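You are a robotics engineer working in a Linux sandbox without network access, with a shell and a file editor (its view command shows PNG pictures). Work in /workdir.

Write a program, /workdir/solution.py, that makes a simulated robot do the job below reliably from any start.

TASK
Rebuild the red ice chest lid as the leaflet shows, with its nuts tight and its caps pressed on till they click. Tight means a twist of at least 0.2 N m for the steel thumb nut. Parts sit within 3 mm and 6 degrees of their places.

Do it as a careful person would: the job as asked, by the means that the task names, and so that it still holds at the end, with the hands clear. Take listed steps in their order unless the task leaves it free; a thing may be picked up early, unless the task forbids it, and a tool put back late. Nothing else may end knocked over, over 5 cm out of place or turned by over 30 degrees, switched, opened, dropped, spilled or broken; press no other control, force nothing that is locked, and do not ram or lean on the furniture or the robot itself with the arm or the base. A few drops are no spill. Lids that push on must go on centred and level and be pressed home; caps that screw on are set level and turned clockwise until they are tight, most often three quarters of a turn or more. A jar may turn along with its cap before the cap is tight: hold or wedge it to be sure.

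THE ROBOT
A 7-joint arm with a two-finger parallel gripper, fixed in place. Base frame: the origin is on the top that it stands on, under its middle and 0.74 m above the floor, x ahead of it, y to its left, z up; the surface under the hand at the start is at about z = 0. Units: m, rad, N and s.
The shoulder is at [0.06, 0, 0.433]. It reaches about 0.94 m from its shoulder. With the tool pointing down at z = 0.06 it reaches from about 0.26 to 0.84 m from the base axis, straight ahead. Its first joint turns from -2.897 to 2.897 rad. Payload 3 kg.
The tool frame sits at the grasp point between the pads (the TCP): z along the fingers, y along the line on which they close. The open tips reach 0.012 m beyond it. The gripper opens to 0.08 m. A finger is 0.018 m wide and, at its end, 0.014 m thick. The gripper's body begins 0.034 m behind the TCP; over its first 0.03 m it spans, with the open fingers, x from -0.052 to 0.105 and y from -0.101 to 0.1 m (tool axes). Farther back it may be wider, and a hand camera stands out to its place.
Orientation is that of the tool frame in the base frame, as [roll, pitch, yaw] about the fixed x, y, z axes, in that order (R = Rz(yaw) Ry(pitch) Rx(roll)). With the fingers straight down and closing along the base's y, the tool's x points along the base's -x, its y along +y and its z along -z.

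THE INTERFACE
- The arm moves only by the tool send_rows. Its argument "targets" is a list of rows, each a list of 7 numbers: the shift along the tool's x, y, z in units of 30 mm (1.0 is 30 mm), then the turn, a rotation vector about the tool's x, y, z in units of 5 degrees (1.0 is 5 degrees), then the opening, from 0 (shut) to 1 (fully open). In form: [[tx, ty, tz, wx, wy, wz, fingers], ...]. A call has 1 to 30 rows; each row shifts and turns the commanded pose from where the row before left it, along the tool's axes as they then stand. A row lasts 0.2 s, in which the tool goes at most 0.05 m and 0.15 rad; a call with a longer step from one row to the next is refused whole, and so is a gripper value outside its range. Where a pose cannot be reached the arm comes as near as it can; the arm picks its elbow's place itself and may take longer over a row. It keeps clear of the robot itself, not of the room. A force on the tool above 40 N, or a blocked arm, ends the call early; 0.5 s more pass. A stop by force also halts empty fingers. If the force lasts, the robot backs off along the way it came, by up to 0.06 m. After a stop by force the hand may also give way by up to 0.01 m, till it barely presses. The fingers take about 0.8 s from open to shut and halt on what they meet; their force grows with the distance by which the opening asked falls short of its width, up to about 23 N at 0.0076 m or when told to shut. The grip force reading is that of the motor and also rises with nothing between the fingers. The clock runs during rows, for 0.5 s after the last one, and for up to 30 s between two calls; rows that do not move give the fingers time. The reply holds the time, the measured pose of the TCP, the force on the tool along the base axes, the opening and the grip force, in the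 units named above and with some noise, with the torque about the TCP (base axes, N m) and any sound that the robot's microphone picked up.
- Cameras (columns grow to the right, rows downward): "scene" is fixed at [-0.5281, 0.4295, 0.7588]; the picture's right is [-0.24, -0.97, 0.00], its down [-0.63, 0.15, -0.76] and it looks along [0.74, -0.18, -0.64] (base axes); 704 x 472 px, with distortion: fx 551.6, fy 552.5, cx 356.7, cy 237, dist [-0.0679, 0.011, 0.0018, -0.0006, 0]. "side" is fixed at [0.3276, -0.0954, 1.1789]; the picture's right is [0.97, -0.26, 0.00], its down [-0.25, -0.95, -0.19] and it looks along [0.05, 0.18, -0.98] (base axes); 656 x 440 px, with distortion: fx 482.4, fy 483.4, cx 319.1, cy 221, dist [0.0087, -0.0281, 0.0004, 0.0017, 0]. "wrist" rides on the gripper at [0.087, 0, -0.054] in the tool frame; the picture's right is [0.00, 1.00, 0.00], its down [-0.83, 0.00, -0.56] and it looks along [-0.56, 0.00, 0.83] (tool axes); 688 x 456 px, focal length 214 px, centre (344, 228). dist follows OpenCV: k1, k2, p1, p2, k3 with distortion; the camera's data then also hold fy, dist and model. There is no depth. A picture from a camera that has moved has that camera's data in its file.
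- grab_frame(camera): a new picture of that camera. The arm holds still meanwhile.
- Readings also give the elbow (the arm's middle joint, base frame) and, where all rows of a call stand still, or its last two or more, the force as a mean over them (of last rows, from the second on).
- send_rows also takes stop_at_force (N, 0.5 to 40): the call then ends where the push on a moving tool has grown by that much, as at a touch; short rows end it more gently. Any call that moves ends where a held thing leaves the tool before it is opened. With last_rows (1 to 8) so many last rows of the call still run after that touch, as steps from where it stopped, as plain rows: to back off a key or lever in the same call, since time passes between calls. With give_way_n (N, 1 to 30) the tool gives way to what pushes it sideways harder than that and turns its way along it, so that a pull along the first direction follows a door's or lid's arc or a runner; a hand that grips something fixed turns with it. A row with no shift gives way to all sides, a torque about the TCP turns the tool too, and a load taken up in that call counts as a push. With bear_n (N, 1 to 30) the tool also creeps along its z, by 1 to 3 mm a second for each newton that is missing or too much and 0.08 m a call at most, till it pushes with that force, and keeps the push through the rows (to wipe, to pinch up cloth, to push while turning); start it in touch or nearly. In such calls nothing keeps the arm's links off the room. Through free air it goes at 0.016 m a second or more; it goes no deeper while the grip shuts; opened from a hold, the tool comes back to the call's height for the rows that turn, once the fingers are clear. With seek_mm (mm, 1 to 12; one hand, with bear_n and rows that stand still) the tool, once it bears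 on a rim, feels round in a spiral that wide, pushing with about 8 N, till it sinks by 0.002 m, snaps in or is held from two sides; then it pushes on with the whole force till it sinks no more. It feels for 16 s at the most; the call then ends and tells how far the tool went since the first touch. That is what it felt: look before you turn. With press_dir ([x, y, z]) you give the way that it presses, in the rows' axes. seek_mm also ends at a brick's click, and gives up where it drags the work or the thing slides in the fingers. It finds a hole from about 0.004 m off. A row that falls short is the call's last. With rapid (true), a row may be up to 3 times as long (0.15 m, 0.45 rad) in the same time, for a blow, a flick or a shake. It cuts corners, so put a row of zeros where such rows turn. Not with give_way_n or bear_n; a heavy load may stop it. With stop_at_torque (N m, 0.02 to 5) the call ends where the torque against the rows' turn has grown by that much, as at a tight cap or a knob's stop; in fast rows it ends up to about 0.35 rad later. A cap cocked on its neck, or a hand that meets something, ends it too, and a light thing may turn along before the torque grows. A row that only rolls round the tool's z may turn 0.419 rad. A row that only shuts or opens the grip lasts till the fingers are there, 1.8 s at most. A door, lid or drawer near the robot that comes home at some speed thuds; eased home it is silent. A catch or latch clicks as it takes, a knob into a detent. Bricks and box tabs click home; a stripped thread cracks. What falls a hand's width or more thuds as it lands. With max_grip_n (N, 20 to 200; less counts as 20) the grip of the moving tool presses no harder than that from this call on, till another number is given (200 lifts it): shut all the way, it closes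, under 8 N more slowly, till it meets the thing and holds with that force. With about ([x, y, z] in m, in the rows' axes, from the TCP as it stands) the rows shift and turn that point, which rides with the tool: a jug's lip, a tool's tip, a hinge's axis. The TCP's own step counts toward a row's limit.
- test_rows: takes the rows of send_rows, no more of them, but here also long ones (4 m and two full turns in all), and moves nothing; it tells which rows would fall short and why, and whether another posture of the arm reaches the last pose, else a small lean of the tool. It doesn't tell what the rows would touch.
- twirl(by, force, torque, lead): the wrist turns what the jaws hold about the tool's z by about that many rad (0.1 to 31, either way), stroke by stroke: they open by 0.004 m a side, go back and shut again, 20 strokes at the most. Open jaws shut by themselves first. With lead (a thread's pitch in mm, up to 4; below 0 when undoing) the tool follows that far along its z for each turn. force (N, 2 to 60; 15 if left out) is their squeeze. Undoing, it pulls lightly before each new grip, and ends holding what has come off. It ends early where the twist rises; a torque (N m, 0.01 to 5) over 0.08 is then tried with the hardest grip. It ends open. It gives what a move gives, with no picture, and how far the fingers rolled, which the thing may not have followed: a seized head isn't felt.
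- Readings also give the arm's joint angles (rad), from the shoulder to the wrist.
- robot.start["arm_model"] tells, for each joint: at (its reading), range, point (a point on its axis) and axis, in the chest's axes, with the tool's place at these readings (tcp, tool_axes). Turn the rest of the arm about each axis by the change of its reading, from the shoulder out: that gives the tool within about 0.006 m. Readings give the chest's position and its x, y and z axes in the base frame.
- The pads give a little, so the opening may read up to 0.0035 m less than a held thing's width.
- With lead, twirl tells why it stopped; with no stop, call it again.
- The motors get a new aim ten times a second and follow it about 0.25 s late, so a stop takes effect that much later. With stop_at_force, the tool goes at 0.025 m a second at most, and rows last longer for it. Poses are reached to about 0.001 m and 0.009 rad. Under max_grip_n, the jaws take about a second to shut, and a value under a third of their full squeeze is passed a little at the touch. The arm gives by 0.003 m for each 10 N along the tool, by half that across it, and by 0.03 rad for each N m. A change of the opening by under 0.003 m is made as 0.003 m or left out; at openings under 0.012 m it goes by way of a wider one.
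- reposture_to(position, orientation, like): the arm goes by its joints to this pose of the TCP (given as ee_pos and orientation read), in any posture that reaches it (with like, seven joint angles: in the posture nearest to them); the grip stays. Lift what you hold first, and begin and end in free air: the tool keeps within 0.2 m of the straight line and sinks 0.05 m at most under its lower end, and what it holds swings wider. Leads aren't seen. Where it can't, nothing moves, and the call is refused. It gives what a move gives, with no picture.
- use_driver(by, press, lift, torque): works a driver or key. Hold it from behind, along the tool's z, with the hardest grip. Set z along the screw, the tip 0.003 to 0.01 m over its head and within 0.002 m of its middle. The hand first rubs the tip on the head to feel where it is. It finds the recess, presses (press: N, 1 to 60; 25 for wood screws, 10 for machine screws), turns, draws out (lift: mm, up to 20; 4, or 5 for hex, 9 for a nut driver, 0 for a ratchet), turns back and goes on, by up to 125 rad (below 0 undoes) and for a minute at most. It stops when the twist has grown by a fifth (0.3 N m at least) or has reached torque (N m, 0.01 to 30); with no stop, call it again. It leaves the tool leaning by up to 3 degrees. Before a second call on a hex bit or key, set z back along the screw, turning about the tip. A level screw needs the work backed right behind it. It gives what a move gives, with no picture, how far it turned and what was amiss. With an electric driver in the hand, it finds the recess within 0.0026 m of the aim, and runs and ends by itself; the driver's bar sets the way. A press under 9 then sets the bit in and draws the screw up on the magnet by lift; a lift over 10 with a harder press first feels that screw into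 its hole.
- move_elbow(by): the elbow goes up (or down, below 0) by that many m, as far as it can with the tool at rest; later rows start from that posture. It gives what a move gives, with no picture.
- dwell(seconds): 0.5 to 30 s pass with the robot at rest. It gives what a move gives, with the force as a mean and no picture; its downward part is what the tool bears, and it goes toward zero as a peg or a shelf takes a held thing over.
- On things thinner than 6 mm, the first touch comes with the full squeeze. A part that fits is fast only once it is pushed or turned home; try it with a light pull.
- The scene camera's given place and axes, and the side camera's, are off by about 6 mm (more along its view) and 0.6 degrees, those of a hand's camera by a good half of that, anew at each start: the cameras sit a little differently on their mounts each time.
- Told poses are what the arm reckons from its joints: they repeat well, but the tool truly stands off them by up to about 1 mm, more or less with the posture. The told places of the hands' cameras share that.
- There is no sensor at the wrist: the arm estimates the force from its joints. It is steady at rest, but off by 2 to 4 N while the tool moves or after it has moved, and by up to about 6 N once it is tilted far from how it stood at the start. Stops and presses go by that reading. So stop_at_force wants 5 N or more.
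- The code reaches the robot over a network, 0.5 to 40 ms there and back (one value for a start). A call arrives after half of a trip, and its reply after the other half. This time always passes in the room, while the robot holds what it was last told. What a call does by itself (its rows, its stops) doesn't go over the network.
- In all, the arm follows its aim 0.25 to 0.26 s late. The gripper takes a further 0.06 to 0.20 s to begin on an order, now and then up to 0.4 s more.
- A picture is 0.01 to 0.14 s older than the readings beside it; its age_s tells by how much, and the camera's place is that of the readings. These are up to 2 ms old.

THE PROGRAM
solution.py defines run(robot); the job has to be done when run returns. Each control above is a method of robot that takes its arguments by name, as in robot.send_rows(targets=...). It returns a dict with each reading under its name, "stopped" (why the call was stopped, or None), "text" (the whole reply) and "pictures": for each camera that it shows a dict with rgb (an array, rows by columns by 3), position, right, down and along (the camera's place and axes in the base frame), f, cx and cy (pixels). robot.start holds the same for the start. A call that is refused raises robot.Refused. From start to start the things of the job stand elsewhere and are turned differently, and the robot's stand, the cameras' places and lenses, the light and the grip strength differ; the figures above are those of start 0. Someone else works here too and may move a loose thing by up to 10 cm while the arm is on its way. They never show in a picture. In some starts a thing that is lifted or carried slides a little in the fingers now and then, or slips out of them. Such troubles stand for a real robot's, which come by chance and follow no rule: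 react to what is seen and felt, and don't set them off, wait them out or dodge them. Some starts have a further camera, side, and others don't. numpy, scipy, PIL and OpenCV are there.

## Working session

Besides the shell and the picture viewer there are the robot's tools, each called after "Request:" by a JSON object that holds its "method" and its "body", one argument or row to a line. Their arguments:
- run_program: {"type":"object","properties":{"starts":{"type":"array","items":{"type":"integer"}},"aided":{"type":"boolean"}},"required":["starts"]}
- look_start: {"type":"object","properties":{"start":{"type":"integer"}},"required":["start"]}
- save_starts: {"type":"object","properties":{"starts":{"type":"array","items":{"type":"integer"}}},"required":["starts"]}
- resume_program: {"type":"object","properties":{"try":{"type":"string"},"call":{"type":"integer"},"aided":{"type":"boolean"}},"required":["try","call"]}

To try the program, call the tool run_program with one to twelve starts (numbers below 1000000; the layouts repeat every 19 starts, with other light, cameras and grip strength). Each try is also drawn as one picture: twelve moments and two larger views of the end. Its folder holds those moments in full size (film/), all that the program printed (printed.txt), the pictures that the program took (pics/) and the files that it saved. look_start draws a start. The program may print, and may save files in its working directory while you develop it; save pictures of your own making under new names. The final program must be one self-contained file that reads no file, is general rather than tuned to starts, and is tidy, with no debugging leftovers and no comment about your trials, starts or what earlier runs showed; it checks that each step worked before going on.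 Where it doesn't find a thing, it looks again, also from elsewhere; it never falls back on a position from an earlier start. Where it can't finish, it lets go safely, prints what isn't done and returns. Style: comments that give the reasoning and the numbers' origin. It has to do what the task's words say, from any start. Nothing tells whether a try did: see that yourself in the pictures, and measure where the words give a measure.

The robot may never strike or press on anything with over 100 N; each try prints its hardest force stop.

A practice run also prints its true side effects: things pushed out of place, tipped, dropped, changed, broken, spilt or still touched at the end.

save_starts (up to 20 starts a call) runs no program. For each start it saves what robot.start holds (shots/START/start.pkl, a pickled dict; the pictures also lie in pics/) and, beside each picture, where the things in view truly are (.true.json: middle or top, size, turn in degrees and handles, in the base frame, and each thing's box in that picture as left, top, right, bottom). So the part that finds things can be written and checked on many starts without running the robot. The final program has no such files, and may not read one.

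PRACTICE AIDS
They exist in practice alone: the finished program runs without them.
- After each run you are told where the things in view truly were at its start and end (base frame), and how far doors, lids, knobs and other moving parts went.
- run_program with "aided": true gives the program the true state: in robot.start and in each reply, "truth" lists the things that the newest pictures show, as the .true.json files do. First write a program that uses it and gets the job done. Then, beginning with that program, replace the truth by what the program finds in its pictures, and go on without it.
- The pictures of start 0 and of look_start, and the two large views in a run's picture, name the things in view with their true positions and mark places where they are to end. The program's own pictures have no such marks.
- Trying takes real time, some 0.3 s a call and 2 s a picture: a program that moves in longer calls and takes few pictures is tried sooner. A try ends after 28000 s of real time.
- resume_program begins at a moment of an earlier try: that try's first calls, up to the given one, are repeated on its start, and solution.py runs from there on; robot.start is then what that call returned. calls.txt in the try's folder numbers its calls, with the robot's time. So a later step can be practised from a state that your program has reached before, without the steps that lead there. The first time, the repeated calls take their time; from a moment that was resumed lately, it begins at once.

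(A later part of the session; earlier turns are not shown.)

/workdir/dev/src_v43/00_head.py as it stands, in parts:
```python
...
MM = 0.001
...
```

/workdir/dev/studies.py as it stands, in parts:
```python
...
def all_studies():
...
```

```bash
cd /workdir/dev; cat src/70_job.py
```

```text
# ---------------------------------------------------------------------------
# The leaflet's steps.
# ---------------------------------------------------------------------------

PITCH = 1 * MM      # of the studs' thread
THREAD = 5.7 * MM   # a nut that rests on its stud has this far to go


@dataclass
class Fit:
    """How a kind of part goes into its seat. Heights are in mm above the seat."""
    touch: float     # it first meets its pocket, stud or posts here,
    short: float     # is let go here,
    entered: float   # or here at the highest;
    face: float      # then the fingertips press on a face this high,
    fingers: float   # this far apart,
    force: float     # with this force (N)


FOAM_FIT, PLATE_FIT = Fit(18, 3.5, 9, 30.5, 20, 6), Fit(17, 0, 4, 8, 12, 8)
FITS = {"long foam": FOAM_FIT, "short foam": FOAM_FIT, "hinge": PLATE_FIT, "latch": PLATE_FIT,
        "nut": Fit(9, THREAD / MM, 8, 18, 12, 11), "liner": Fit(17, 0, 12, 31, 0, 10), "cap": Fit(13, 3, 8, 17, 0, 25)}


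class Job:
    def __init__(self, robot):
        self.bench = Bench()
        self.arm = Arm(robot, self.bench.obstacles)
        self.eyes = Eyes(self.arm, self.bench)
        self.hands = Hands(self.arm, self.bench, self.eyes)

    # -- planning --

    def placed(self, seat):
        """The part in its seat, in the base frame."""
        return seat.within(self.bench.shell)

    def plan_mount(self, seat, held_pose, grip):
        """The cheapest Way that brings a part, held like this, to where it is let go; or None."""
        pose, prices = self.placed(seat).pose @ shift(z=FITS[seat.kind].short * MM), 0.0
        places = [pose @ turn(z=yaw) for yaw in np.arange(0, 2 * np.pi - 0.01, PERIOD[seat.kind] or 15 * DEG)]
        if seat.kind == "nut":   # only an upright hand with 40 degrees of room can turn it
            if held_pose[2, 2] > -0.99:
                return None
            boxes, opening = self.bench.obstacles(), grip.width + 8 * MM
            postures, costs = self.arm.postures([[place @ inverse(held_pose)] for place in places], opening, boxes)
            rooms = [sum(self.arm.rolling_room(q, opening, boxes)) if np.isfinite(cost) else 0
                     for q, cost in zip(postures, costs)]
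            prices = np.array([8 / min(room, 29) if room >= 4 else np.inf for room in rooms])
        return self.hands.plan_place(places, Part(seat.kind, held_pose), grip, prices)

    def onward(self, seat):
        """For Hands.plan_pick: what it costs to get to a seat with a part in a grip."""
        known = {}

        def cost(grip):
            key = tuple((grip.held if PERIOD[seat.kind] else grip.held[:, 2:]).round(3).ravel())
            if key not in known:
                way = self.plan_mount(seat, grip.held, grip)
                known[key] = way.cost if way else Hands.REGRIP
            return known[key]
        return cost

    def hardship(self, shell):
        """The cost of the worst seat, were the shell in this pose."""
        bench, worst = self.bench, 0.0
        before = bench.shell, bench.mounted, bench.loose
        try:
            for count, seat in enumerate(STEPS):
                bench.shell, bench.mounted, bench.loose = shell, STEPS[:count], []
                onward, best = self.onward(seat), Hands.REGRIP
                for grip in sorted(grips_for(seat.kind), key=lambda grip: grip.price):
                    if best > max(worst, grip.price + 0.5) and grip.price < 3:
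                        best = min(best, grip.price + onward(grip))
                note("hardship", seat.kind, round(best, 1))
                worst = max(worst, best)
                if worst >= Hands.REGRIP:
                    break
        finally:
            bench.shell, bench.mounted, bench.loose = before
        return worst

    def onward_to(self, kind, places, prices=0.0):
        """For Hands.plan_pick: what it costs to set the whole shell or lid down in one of the places."""
        def cost(grip):
            way = self.hands.plan_place(places, Part(kind, grip.held), grip, prices)
            return way.cost if way else Hands.REGRIP
        return cost

    def choose_site(self):
        """A place for the shell where the hand gets at every seat, with the fewest parts in the way."""
        bench = self.bench
        places = self.hands.free_places("shell", np.arange(0, 360, 45) * DEG, bench.obstacles(*bench.loose), 0.02)
        work = carry(places, np.c_[np.vstack([STUDS, POSTS]), np.full(7, 0.1)])
        cramped = np.min([box.distance(work) for box in bench.furniture() + STAND], (0, 2))
        stretch = np.abs(np.linalg.norm(work[..., :2] - AXIS, axis=-1) - 0.5).max(1)
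        brink = carry(inverse(bench.frame), work)[..., 1].min(1) - bench.bounds[1]
        spots = np.array([part.pose[:3, 3] for part in bench.loose])
        sizes = np.array([part.shape.radius for part in bench.loose])
        blocking = np.array([Part("shell", place).box(0.015).distance(spots) < sizes for place in places])
        price = (blocking @ (1 + 20 * sizes) + 60 * np.maximum(0, 0.125 - cramped) + 60 * np.maximum(0, stretch - 0.18)
                 + 40 * np.maximum(0, 0.12 - brink) + np.linalg.norm(places[:, :2, 3] - bench.nest[:2, 3], axis=1))
        home = self.onward_to("lid", *self.landings())
        loose, bench.loose = bench.loose, []
        try:
            for place in places[np.argsort(price)[:20]]:
                moves = ((Part("shell", bench.nest), self.onward_to("shell", [place])), (Part("lid", place), home))
                reaches = (self.hands.plan_pick(*move) for move in moves)
                note("site", (inverse(bench.frame) @ place)[:2, 3], heading(inverse(bench.frame) @ place) / DEG)
                if all(reach and reach.way.cost < Hands.REGRIP for reach in reaches) and self.hardship(place) < 4:
                    return place
        finally:
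            bench.loose = loose
        raise Trouble("there is no place where the arm can work on the shell")

    def plan_push(self, side):
        """The Way by which the shut fingers push the lid into its nest from a side, or None.

        `side` is a unit vector in the nest's frame. The fingertips pass just over the 12 mm cleat,
        from 45 mm out to 2 mm beyond where the opposite cleat stops the lid.
        """
        bench, paths = self.bench, []
        inward, outward = np.arctan2(-side[1], -side[0]) / DEG, bench.nest[:3, :3] @ side
        for along, (yaw, tilt) in product((0, -20, 20), ((0, 30), (0, 15), (0, 0), (0, 43), (180, 0), (180, -15))):
            lead = TIP * abs(np.sin(tilt * DEG)) + FINGER * np.cos(tilt * DEG)
            x, y, _ = side * (SHELL_SIZE + lead - 3 * MM) / MM + np.cross(side, (0, 0, along))
            end = bench.nest @ Grip(x, y, 15, inward + yaw, 0, 0, tilt).pose
            paths.append([shift(*outward * 0.045 + (0, 0, Hands.LIFT)) @ end, shift(*outward * 0.045) @ end, end])
        boxes = bench.furniture() + [box for seat in STEPS for box in seat.within(bench.nest @ shift(z=0.016)).boxes()]
        postures, costs = self.arm.postures(paths, 0, boxes)
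        costs += 100 * np.maximum(0, 12 * MM - self.arm.hand_gap(np.array(paths)[:, -1], 0, [], table=False))
        best = np.argmin(costs + np.arange(len(costs)) / 20)
        return Way(costs[best], np.array(paths[best]), postures[best]) if np.isfinite(costs[best]) else None

    def landings(self):
        """Places, with prices, in which the lid rests on two cleats and can be pushed off them."""
        xs, ys = ([sign for sign in (-1, 1) if self.plan_push(sign * axis)] for axis in np.eye(3)[:2])
        offsets = np.array([(x * off, y * off, 9) for x, y, off in product(xs, ys, (8, 16, 26))]).reshape(-1, 3) * MM
        return [self.bench.nest @ shift(*offset) for offset in offsets], 10 * np.abs(offsets[:, 0])

    # -- fetching --

    def plan_fetch(self, kind, onward):
        """For Hands.take: the cheapest Reach for a part of a kind; or None, after a step toward one."""
        bench, eyes = self.bench, self.eyes
        if kind in WHOLE:
            return self.hands.plan_any([Part(kind, bench.shell, 1.0)], onward)
        if not bench.listed(kind):
            eyes.sort_out(kind)
        if not bench.listed(kind):
            self.arm.set_fingers(WIDE)
            eyes.survey([])
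            eyes.take_stock([kind])
        if not bench.listed(kind):
            for part in bench.loose:
                part.doubt()
            raise Trouble(f"no {kind} was found")
        return self.hands.plan_any(bench.listed(kind)[:bench.wanted(kind)], onward)

    def fetch(self, seat):
        """Get a part into the hand, in a grip that serves for its seat; gives the Way there."""
        hands = self.hands
        hands.clear(lambda part: part.awry)
        for _ in range(4):
            onward = self.onward(seat)
            hands.take(lambda: self.plan_fetch(seat.kind, onward))
            if not hands.grip.rough and (way := self.plan_mount(seat, self.bench.held.pose, hands.grip)):
                return way
            hands.put_aside(onward)
            for part in [part for part in self.bench.loose if part.awry and self.placed(seat).box(0.1).distance(part.middle) < 0]:
                self.bench.discard(part)   # it may bar the seat only because it was seen amiss
            self.eyes.round_up()
        raise Trouble(f"the {seat.kind}'s seat is out of reach")

    # -- mounting --

    def line_up(self, seat, way):
        """Bring the held part over its seat, and give the correction that a last picture asks for."""
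        bench, hands = self.bench, self.hands
        for again in (False, True):
            hands.bring(way)
            shell = bench.shell_in(self.eyes.snap(), self.placed(seat).pose[:3, 3])
            if shell is not None:
                return way, shell @ inverse(bench.shell)
            if again or seat.kind == "liner":   # it hides most of the shell, which was measured just before
                return way, np.eye(4)
            hands.carefully(hands.back_out())
            self.eyes.follow_shell()
            if not (way := self.plan_mount(seat, bench.held.pose, hands.grip)):
                raise Trouble(f"the {seat.kind}'s seat is out of reach")

    def insert(self, kind, goal):
        """Lower the held part into its seat; if it catches, push harder and then feel for the way in."""
        arm, hands, fit = self.arm, self.hands, FITS[kind]

        def height():
            hands.carefully()
            note("down", (arm.pose[:3, 3] - goal[:3, 3]) / MM)
            return (arm.pose[2, 3] - goal[2, 3]) / MM

        above = min((fit.touch - fit.short + 4) * MM, arm.aim[2, 3] - goal[2, 3])
        hands.carefully(arm.move(shift(z=above) @ goal, step=0.015))
        end = goal if kind == "cap" or "foam" in kind else shift(z=-1.5 * MM) @ goal
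        arm.move(end, step=0.003, stop_at_force=Hands.TOUCH)
        if height() > 1.5:
            arm.move(shift(z=2 * MM) @ arm.aim)
            arm.move(end, step=0.003, stop_at_force=10)
        for radius in (3, 6):
            if height() > 2:
                arm.call("send_rows", targets=[[0] * 6 + [arm.fingers / WIDE]] * 5, bear_n=10, seek_mm=radius,
                         press_dir=(-arm.pose[2, :3]).tolist())
                arm.aim = arm.pose
        # A round part that has gone 7 mm aside has slid down beside its stud or post.
        if not -6 < height() < fit.entered - fit.short or (not PERIOD[kind] and apart(arm.pose, goal) > 7 * MM):
            raise Trouble(f"the {kind} did not go into its seat")

    def press(self, part, snaps=-1):
        """Press on a part with the fingertips; gives how far it stands above its seat, in mm.

        It is pressed harder once more if it stands high, or if no more than `snaps` have been heard.
        """
        arm, fit = self.arm, FITS[part.kind]
        top = carry(part.pose, [(0, 0, fit.face * MM)])[0]
        lowest = carry(arm.aim, [(-FINGER * np.clip(arm.aim[2, 0] / 0.1, -1, 1), 0, TIP)])[0]
        room = max(part.shape.height, fit.touch * MM) + (fit.entered + 3 - fit.face) * MM
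        clear = shift(z=top[2] + room - lowest[2]) @ arm.aim
        # As near the middle of the face as the robot's stand allows.
        starts = np.array([shift(*(top - lowest)[:2] * share) @ clear for share in (1, 0.75, 0.5, 0.25, 0)])
        gaps = arm.hand_gap(shift(z=-room - 2 * MM) @ starts[:-1], fit.fingers * MM, [], table=False)
        start = starts[np.argmax(np.append(gaps > 3 * MM, True))]
        if fit is PLATE_FIT and apart(start, starts[0]) > 2.5 * MM:
            return 0.0   # a fingertip would land on the stud; the plate's nut will bring it down
        goal = shift(z=-room) @ start
        arm.move(clear)
        arm.set_fingers(fit.fingers * MM)
        arm.move(start)
        for force in (fit.force, 1.4 * fit.force):
            # The arm gives by 0.3 mm for each newton, so the rows have to aim that much deeper.
            arm.move(shift(z=-(0.4 * force - 0.4) * MM) @ goal, step=0.002, stop_at_force=force)
            height = (arm.pose[2, 3] - goal[2, 3]) / MM
            note("pressed", (arm.pose[:3, 3] - goal[:3, 3]) / MM)
            if height < 1.8 and arm.snaps > snaps:
                break
        arm.move(start, clear)
        arm.set_fingers(self.hands.grip.width + 8 * MM)
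        return height

    def turning_room(self, opening):
        """How far the hand can roll back and forth round a nut, 290 degrees in all at most."""
        arm, step, ends = self.arm, 10 * DEG, []
        for way, count in zip((-1, 1), arm.rolling_room(arm.joints, opening, self.bench.obstacles())):
            low, high = 0, count + 1   # the robot knows best where its own body stops it
            while high - low > 1:
                middle = count if high > count else (low + high) // 2
                low, high = (middle, high) if arm.can_roll(way * middle * step) else (low, middle)
            ends.append(way * low * step)
        excess = max(0, ends[1] - ends[0] - 290 * DEG)
        return ends[0] + excess / 2, ends[1] - excess / 2

    def shell_turned(self, stud):
        """Whether a new picture shows the shell turned clockwise about a stud."""
        bench, view, pivot = self.bench, self.eyes.snap(), shift(*stud)
        for angle in np.arange(0, -22, -7) * DEG:
            fit = EdgeFit([view], bench.shell_edges, pivot @ turn(z=angle) @ inverse(pivot) @ bench.shell,
                          (2 * MM, 2 * MM, 0.5 * MM, 0, 0, 4 * DEG), bright=True, pivot=pivot)
            if fit.support > 0.7 and fit.count > 15:
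                note("turned", round(fit.support, 2), fit.count, heading(inverse(bench.shell) @ fit.pose) / DEG)
                if heading(inverse(bench.shell) @ fit.pose) > -2.5 * DEG:
                    return False
                bench.shell = shift(z=-fit.pose[2, 3]) @ fit.pose
                return True
        note("turned?", round(fit.support, 2), fit.count)
        return False

    def screw_down(self, goal, way_left):
        """Turn a nut, which has `way_left` to its seat, stroke by stroke until it is tight.

        It seats after 5.7 to 7 turns, as the thread takes up to a turn to catch. From then on the
        fingers slip on it, at 0.3 to 0.5 N m, or a shell that stands free turns along, at about as
        much. Such a shell is therefore watched after every 10 degrees of the last turns.
        """
        arm, hands, bench = self.arm, self.hands, self.bench
        opening, start = hands.grip.width + 8 * MM, arm.aim
        back, forth = self.turning_room(opening)
        note("room", back / DEG, forth / DEG)
        if forth - back < 25 * DEG:
            arm.vain.append(goal)
            raise Trouble("the hand has no room to turn the nut")
        hands.hold(None)
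        free, nearly = apart(bench.shell, bench.nest) > 0.02, THREAD / PITCH - 0.3
        angle, turns, twists, tight = 0.0, (THREAD - way_left) / PITCH, 0, False

        def roll_to(target, sink=0.0, **options):
            nonlocal angle
            stopped = arm.roll(target - angle, sink, **options)
            if stopped:   # rows turn one way only, so the angle lies between the two ends
                low = min(angle, target) - 0.3
                target = low + (heading(inverse(start) @ arm.aim) - low) % (2 * np.pi)
            angle = target
            return stopped

        for _ in range(150):
            arm.set_fingers(opening)
            roll_to(back, arm.aim[2, 3] - goal[2, 3] + min(turns * PITCH, THREAD - 1 * MM))
            hands.shut("nut")
            if not hands.feels("nut", hands.grip):
                bench.strays.append(Part("nut", shift(*arm.pose[:3, 3])))
                raise Trouble("the nut came off its stud")
            stopped = None
            while angle < forth - 1 * DEG and not (stopped or tight):
                before, step = angle, max(10 * DEG, (nearly - turns) * 2 * np.pi) if free else np.inf
                stopped = roll_to(min(forth, angle + step), stop_at_torque=0.3)
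                turns += (angle - before) / (2 * np.pi)
                tight = free and (stopped or turns > nearly) and self.shell_turned(goal[:3, 3])
            # The joints' friction can pass for a twist in one stroke, and a weak grip may never show one.
            twists = twists + 1 if stopped else 0
            note("turns", round(turns, 2), twists)
            if tight or (turns > nearly + 1.6 and twists > 1) or turns > nearly + 3:
                break
        else:
            raise Trouble("the nut would not turn")
        arm.set_fingers(opening)
        roll_to(0.0)

    def is_seated(self, seat, views):
        """Whether the pictures show the part in its seat, to the task's 3 mm and 6 degrees."""
        bench, part = self.bench, self.placed(seat)
        deck = Box(SHELL_SIZE * (-1, -1, 0), SHELL_SIZE - (0, 0, 1 * MM), bench.shell)
        fit = fit_part(views, part, 4 * MM, [deck])
        change = inverse(part.pose) @ fit.pose
        note("verify", seat.kind, round(fit.support, 2), fit.count, change[:2, 3] / MM, heading(change) / DEG)
        return fit.support > 0.45 and fit.count > 15 and apart(fit.pose, part.pose) < 3 * MM and abs(heading(change)) < 6 * DEG

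    def confirm(self, seat):
        """Count a part as mounted if pictures show it so. Nuts and caps have been felt and heard."""
        bench, eyes = self.bench, self.eyes
        bench.mounted.append(seat)
        self.arm.set_fingers(WIDE)
        views = self.persist(eyes.follow_shell, 2)
        spot = self.placed(seat).middle
        if PERIOD[seat.kind] and not (self.is_seated(seat, views)
                                      or self.is_seated(seat, eyes.look_round(spot, spot[None], (0.12, 0.12)))):
            bench.mounted.remove(seat)
            bench.strays.append(self.placed(seat))
            raise Trouble(f"the {seat.kind} does not show in its seat")
        eyes.portraits = views

    def install(self, seat, way):
        arm, hands, snaps = self.arm, self.hands, self.arm.snaps
        way, change = self.line_up(seat, way)
        goal, part = change @ way.poses[-1], self.placed(seat).within(change)
        self.insert(seat.kind, goal)
        part.pose[:2, 3] += (arm.pose[:2, 3] - goal[:2, 3]) * (apart(arm.pose, goal) > 1.5 * MM)
        if seat.kind == "nut":
            start = arm.aim
            self.screw_down(goal, THREAD)
            if 1.8 < (height := self.press(part)) < 8:
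                arm.move(start)
                self.screw_down(goal, min(height * MM, THREAD))
                height = self.press(part)
        else:
            hands.let_go()
            height = self.press(part, snaps if seat.kind == "cap" else -1)
        hands.back_out()
        if not (arm.snaps > snaps or abs(height) < 1.8 if seat.kind == "cap" else abs(height) < 3):
            self.bench.strays.append(part)
            raise Trouble(f"the {seat.kind} stands {height:.0f} mm off its seat")

    def fell_into(self, seat):
        """Whether a part that was found after some trouble lies in the seat after all."""
        pose = self.placed(seat).pose
        for part in self.bench.loose if PERIOD[seat.kind] else ():
            if part.kind == seat.kind and min(differ(part.pose @ turn(z=k * PERIOD[seat.kind]), pose) for k in (0, 1)) < 7 * MM:
                self.bench.loose.remove(part)
                return True
        return False

    # -- moving the whole --

    def move_whole(self, kind, places, prices=0.0):
        """Carry the shell or the lid to the handiest of the places; gives that place."""
        hands = self.hands
        hands.take(lambda: self.plan_fetch(kind, self.onward_to(kind, places, prices)))
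        way = hands.plan_place(places, self.bench.held, hands.grip, prices)
        if way is None:
            raise Trouble(f"the {kind}'s place is out of reach")
        hands.set_down(way, Part(kind, places[way.choice]))
        return places[way.choice]

    def push_home(self, landing):
        """Push the lid off the two cleats that it has landed on, and see that it lies in its nest."""
        arm, hands, bench = self.arm, self.hands, self.bench
        offset = (inverse(bench.nest) @ landing)[:3, 3]
        arm.set_fingers(0)
        for axis in (1, 0):
            way = self.plan_push(np.sign(offset) * np.eye(3)[axis])
            if way is None:
                raise Trouble("the lid cannot be pushed into its nest")
            arm.travel(way.poses[0], way.posture)
            hands.way_out = list(way.poses[-2::-1])
            if arm.move(way.poses[1], stop_at_force=10):
                raise Trouble("the fingers did not get down beside the lid")
            arm.move(way.poses[2], step=0.004, stop_at_force=18)
            hands.back_out()
        arm.set_fingers(WIDE)
        views = self.eyes.look_round((*bench.nest[:2, 3], DECK), carry(bench.nest, RIM[::4, 0]), (0.17, 0.17))
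        fit = EdgeFit(views, bench.shell_edges, bench.nest, (2.5 * MM, 2.5 * MM, 0, 0, 0, 1 * DEG), bright=True)
        note("home", round(fit.support, 2), fit.count, fit.change * fit.spread / MM)
        if fit.support < 0.48 or differ(fit.pose, bench.nest) > 4 * MM:   # a lid left on a cleat gets 0.36 at most
            raise Trouble("the lid does not lie in its nest")
        bench.shell = bench.nest

    # -- the job as a whole --

    def recover(self, trouble):
        """Get the hand free and empty, and look for whatever has gone astray."""
        arm, hands, bench, eyes = self.arm, self.hands, self.bench, self.eyes
        if held := bench.held:
            hands.shut(held.kind)
            if not hands.feels(held.kind, hands.grip):
                hands.hold(None)
                fallen = held.within(arm.pose)
                if held.kind in WHOLE:
                    bench.shell = level(*fallen.pose[:2, 3], heading(fallen.pose))
                else:
                    bench.strays.append(fallen)
        hands.back_out()
        if bench.held:
            hands.carefully()
            seat = next((seat for seat in STEPS if seat.kind == held.kind and seat not in bench.mounted), None)
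            hands.put_aside(self.onward(seat) if seat else lambda grip: 0.0)
        arm.set_fingers(WIDE)
        eyes.round_up()
        if isinstance(trouble, Missing):
            eyes.search(trouble.place)
        if held:
            eyes.follow_shell()

    def persist(self, step, tries=10):
        """Do a step, and after any trouble tidy up and try again."""
        trouble = None
        for _ in range(tries):
            try:
                if trouble:
                    self.recover(trouble)
                return step()
            except Trouble as caught:
                trouble = caught
                say(f"{trouble}; trying again")
        raise trouble

    def mount(self, seat):
        def step():
            if seat not in self.bench.mounted:
                if not self.fell_into(seat):
                    self.install(seat, self.fetch(seat))
                self.confirm(seat)
        self.persist(step)

    def vacate(self, area):
        """Move all parts off an area."""
        def inside(part):
            return part.awry or area.distance(part.spheres[:, :3]).min() < 4 * MM
        self.hands.clear(inside)

    def endangered(self):
        """The small parts that the hand could hardly get at once the lid has grown."""
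        bench = self.bench
        near = [part for part in bench.loose if not PERIOD[part.kind] and apart(part.pose, bench.shell) < 0.25]
        bench.mounted = STEPS
        reaches = [self.hands.plan_pick(part, ignoring=bench.loose) for part in near]
        bench.mounted = []
        return [part for part, reach in zip(near, reaches) if reach is None or reach.way.cost > 3]

    def rebuild(self):
        """Follow the leaflet. Where the robot's stand overhangs the nest, the work is done beside it."""
        bench, hands, eyes = self.bench, self.hands, self.eyes
        eyes.survey(eyes.find_shell())
        eyes.portraits = self.persist(eyes.follow_shell)
        self.persist(eyes.take_stock)
        bench.reserved.append(Part("lid", bench.nest).box(0.04))
        cramped = self.hardship(bench.nest) >= Hands.REGRIP
        if cramped:
            site = self.choose_site()
            area = Part("lid", site).box(0.015)
            bench.reserved.append(area)
            self.persist(lambda: self.vacate(area))
            self.persist(lambda: self.move_whole("shell", [site]))
            eyes.portraits = self.persist(eyes.follow_shell)
        self.persist(lambda: hands.clear(self.endangered().__contains__))
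        for seat in STEPS:
            self.mount(seat)
        if cramped:
            landing = self.persist(lambda: self.move_whole("lid", *self.landings()))
            self.persist(lambda: self.push_home(landing), 4)
```

```bash
cd /workdir/dev; grep -n "#" ../runs/027_start141/log.txt | sed -n 1,200p | grep -n -i "hinge\|studied\|spot" | head -40; cat > t_flip.py <<'EOF'
from studies import *
S=all_studies()
for i,s in enumerate(S):
    if s['kind'] in ('hinge','latch'): print(i,s['run'],s['kind'],s['pics'],(s['middle']/MM).round(),s['merit'],round(s['tilt']),s['nxt'])
EOF
python3 t_flip.py
```

```text
7:46:# listed [('liner', [0.236, 0.199], 0.85), ('long foam', [0.595, -0.005], 0.84), ('long foam', [0.532, 0.093], 0.84), ('short foam', [0.62, -0.105], 0.83), ('short foam', [0.415, 0.194], 0.82), ('latch', [0.696, -0.133], 0.79), ('hinge', [0.754, -0.113], 0.78), ('hinge', [0.306, -0.209], 0.77), ('nut', [0.816, -0.059], 0.77), ('cap', [0.77, -0.041], 0.74), ('nut', [0.576, -0.274], 0.74), ('nut', [0.753, -0.268], 0.73), ('cap', [0.609, -0.345], 0.72), ('cap', [0.568, -0.186], 0.62), ('cap', [0.539, -0.305], 0.6)]
13:58:# hardship hinge 0.6
14:59:# hardship hinge 0.6
73:234:# ===== hinge cpu 40
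74:235:# pick hinge at [  56. -191.    0.] cost 0.6 price 0.0 lean 0  
75:239:# inspect [('hinge', 0.88, 176), ('hinge', 0.45, 95), ('latch', 0.4, 73), ('latch', 0.62, 117)] [2.09 0.33 0.  ]
79:262:# studied hinge [ 365.23 -190.81    4.13] 0.86 tilt 2.3858973188610926
81:268:# pick hinge at [302. 195.   0.] cost 1.1 price 0.0 lean 0  
82:273:# inspect [('hinge', 0.9, 179), ('hinge', 0.5, 105), ('latch', 0.33, 61), ('latch', 0.55, 105)] [0.27 1.45 0.  ]
83:274:# pick hinge at [301.16 196.21   0.  ] cost 1.2 price 0.7 lean 0  
84:278:# inspect [('hinge', 0.91, 184)] [0.35 0.05 0.  ]
93:314:# verify hinge 0.79 302 [-0.45  1.75] 0.14003843243422032
94:315:# ===== hinge cpu 81
95:316:# pick hinge at [  75.81 -137.73    0.  ] cost 1.9 price 1.5 lean 0  
96:320:# inspect [('hinge', 0.8, 160)] [-0.91 -0.63  0.  ]
105:354:# verify hinge 0.57 244 [-0.1   0.01] 0.8306640071437309
108:360:# inspect [('latch', 0.79, 146), ('hinge', 0.41, 83), ('hinge', 0.47, 97), ('latch', 0.57, 109)] [0.7  0.05 0.  ]
122:415:# spot [ 0.58 -0.29  0.01] 0.44
123:422:# studied nut [ 578.44 -287.14   11.51] 0.37 tilt 63.25328810934203
124:423:# spot [ 0.92 -0.21  0.01] 0.38
125:432:# studied nut [ 919.82 -217.33    9.  ] 0.0 tilt 0.0
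126:433:# spot [ 0.88 -0.22  0.01] 0.31
127:440:# studied nut [ 876.07 -217.93    9.  ] 0.0 tilt 0.0
129:470:# studied nut [210.75  32.33   9.  ] 0.0 tilt 0.0
131:479:# studied nut [186.2   -0.78   9.  ] 0.0 tilt 0.0
133:490:# studied nut [327.34 115.1    8.79] 0.01 tilt 26.361617417863638
134:514:# spot [ 0.58 -0.29  0.01] 0.42
135:521:# studied nut [ 578.84 -287.71   11.57] 0.47 tilt 63.68081851229969
136:522:# spot [ 1.08 -0.12  0.01] 0.32
137:523:# spot [ 0.56 -0.72  0.01] 0.3
138:533:# studied nut [ 551.85 -730.9     6.6 ] 0.37 tilt 69.8221362266966
142:566:# spot [ 0.6  -0.26  0.01] 0.56
143:573:# studied nut [ 596.34 -265.34    8.05] 0.7 tilt 6.312930769182981
0 023_start2 hinge [41, 42, 43] [ 1. -0.  0.] 0.46 87 inspect [('hinge', 0.39, 47)] [-1.11 -
1 023_start2 hinge [50, 51, 52] [ 1. -0.  0.] 0.38 89 studied hinge [ 0.67 -0.2   0.01] 0.56
2 023_start2 hinge [53, 54, 55] [ 1. -0.  0.] 0.56 2 inspect [('hinge', 0.81, 161)] [ 0.58 
3 023_start2 hinge [63, 64, 65] [ 1. -0.  0.] 0.65 0 inspect [('hinge', 0.75, 157)] [ 1.15 
239 025_start104 latch [68, 69, 70] [208. 173.  33.] 0.77 2 inspect [('nut', 0.87, 80), ('cap', 0.
250 025_start111 latch [65, 66, 67] [210. 171.  33.] 0.69 2 inspect [('nut', 0.74, 67), ('cap', 0.
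254 025_start95 latch [65, 66, 67] [211. 174.  32.] 0.61 0 inspect [('nut', 0.86, 81), ('cap', 0.
270 026_start126 hinge [65, 66, 67] [ 52. 233.  19.] 0.48 89 studied hinge [ 33.61 170.9   13.49] 0
271 026_start126 hinge [68, 69, 70] [ 34. 171.  13.] 0.63 30   no hinge can be reached; trying agai
277 027_start133 latch [54, 55, 56] [605. 366.   6.] 0.86 1 inspect [('latch', 0.83, 159)] [-0.54 
278 027_start133 latch [64, 65, 66] [585. 339.   7.] 0.86 1 inspect [('latch', 0.87, 167)] [-0.57 
340 027_start141 hinge [41, 42, 43] [ 365. -191.    4.] 0.86 2 inspect [('hinge', 0.9, 179), ('hinge'
```

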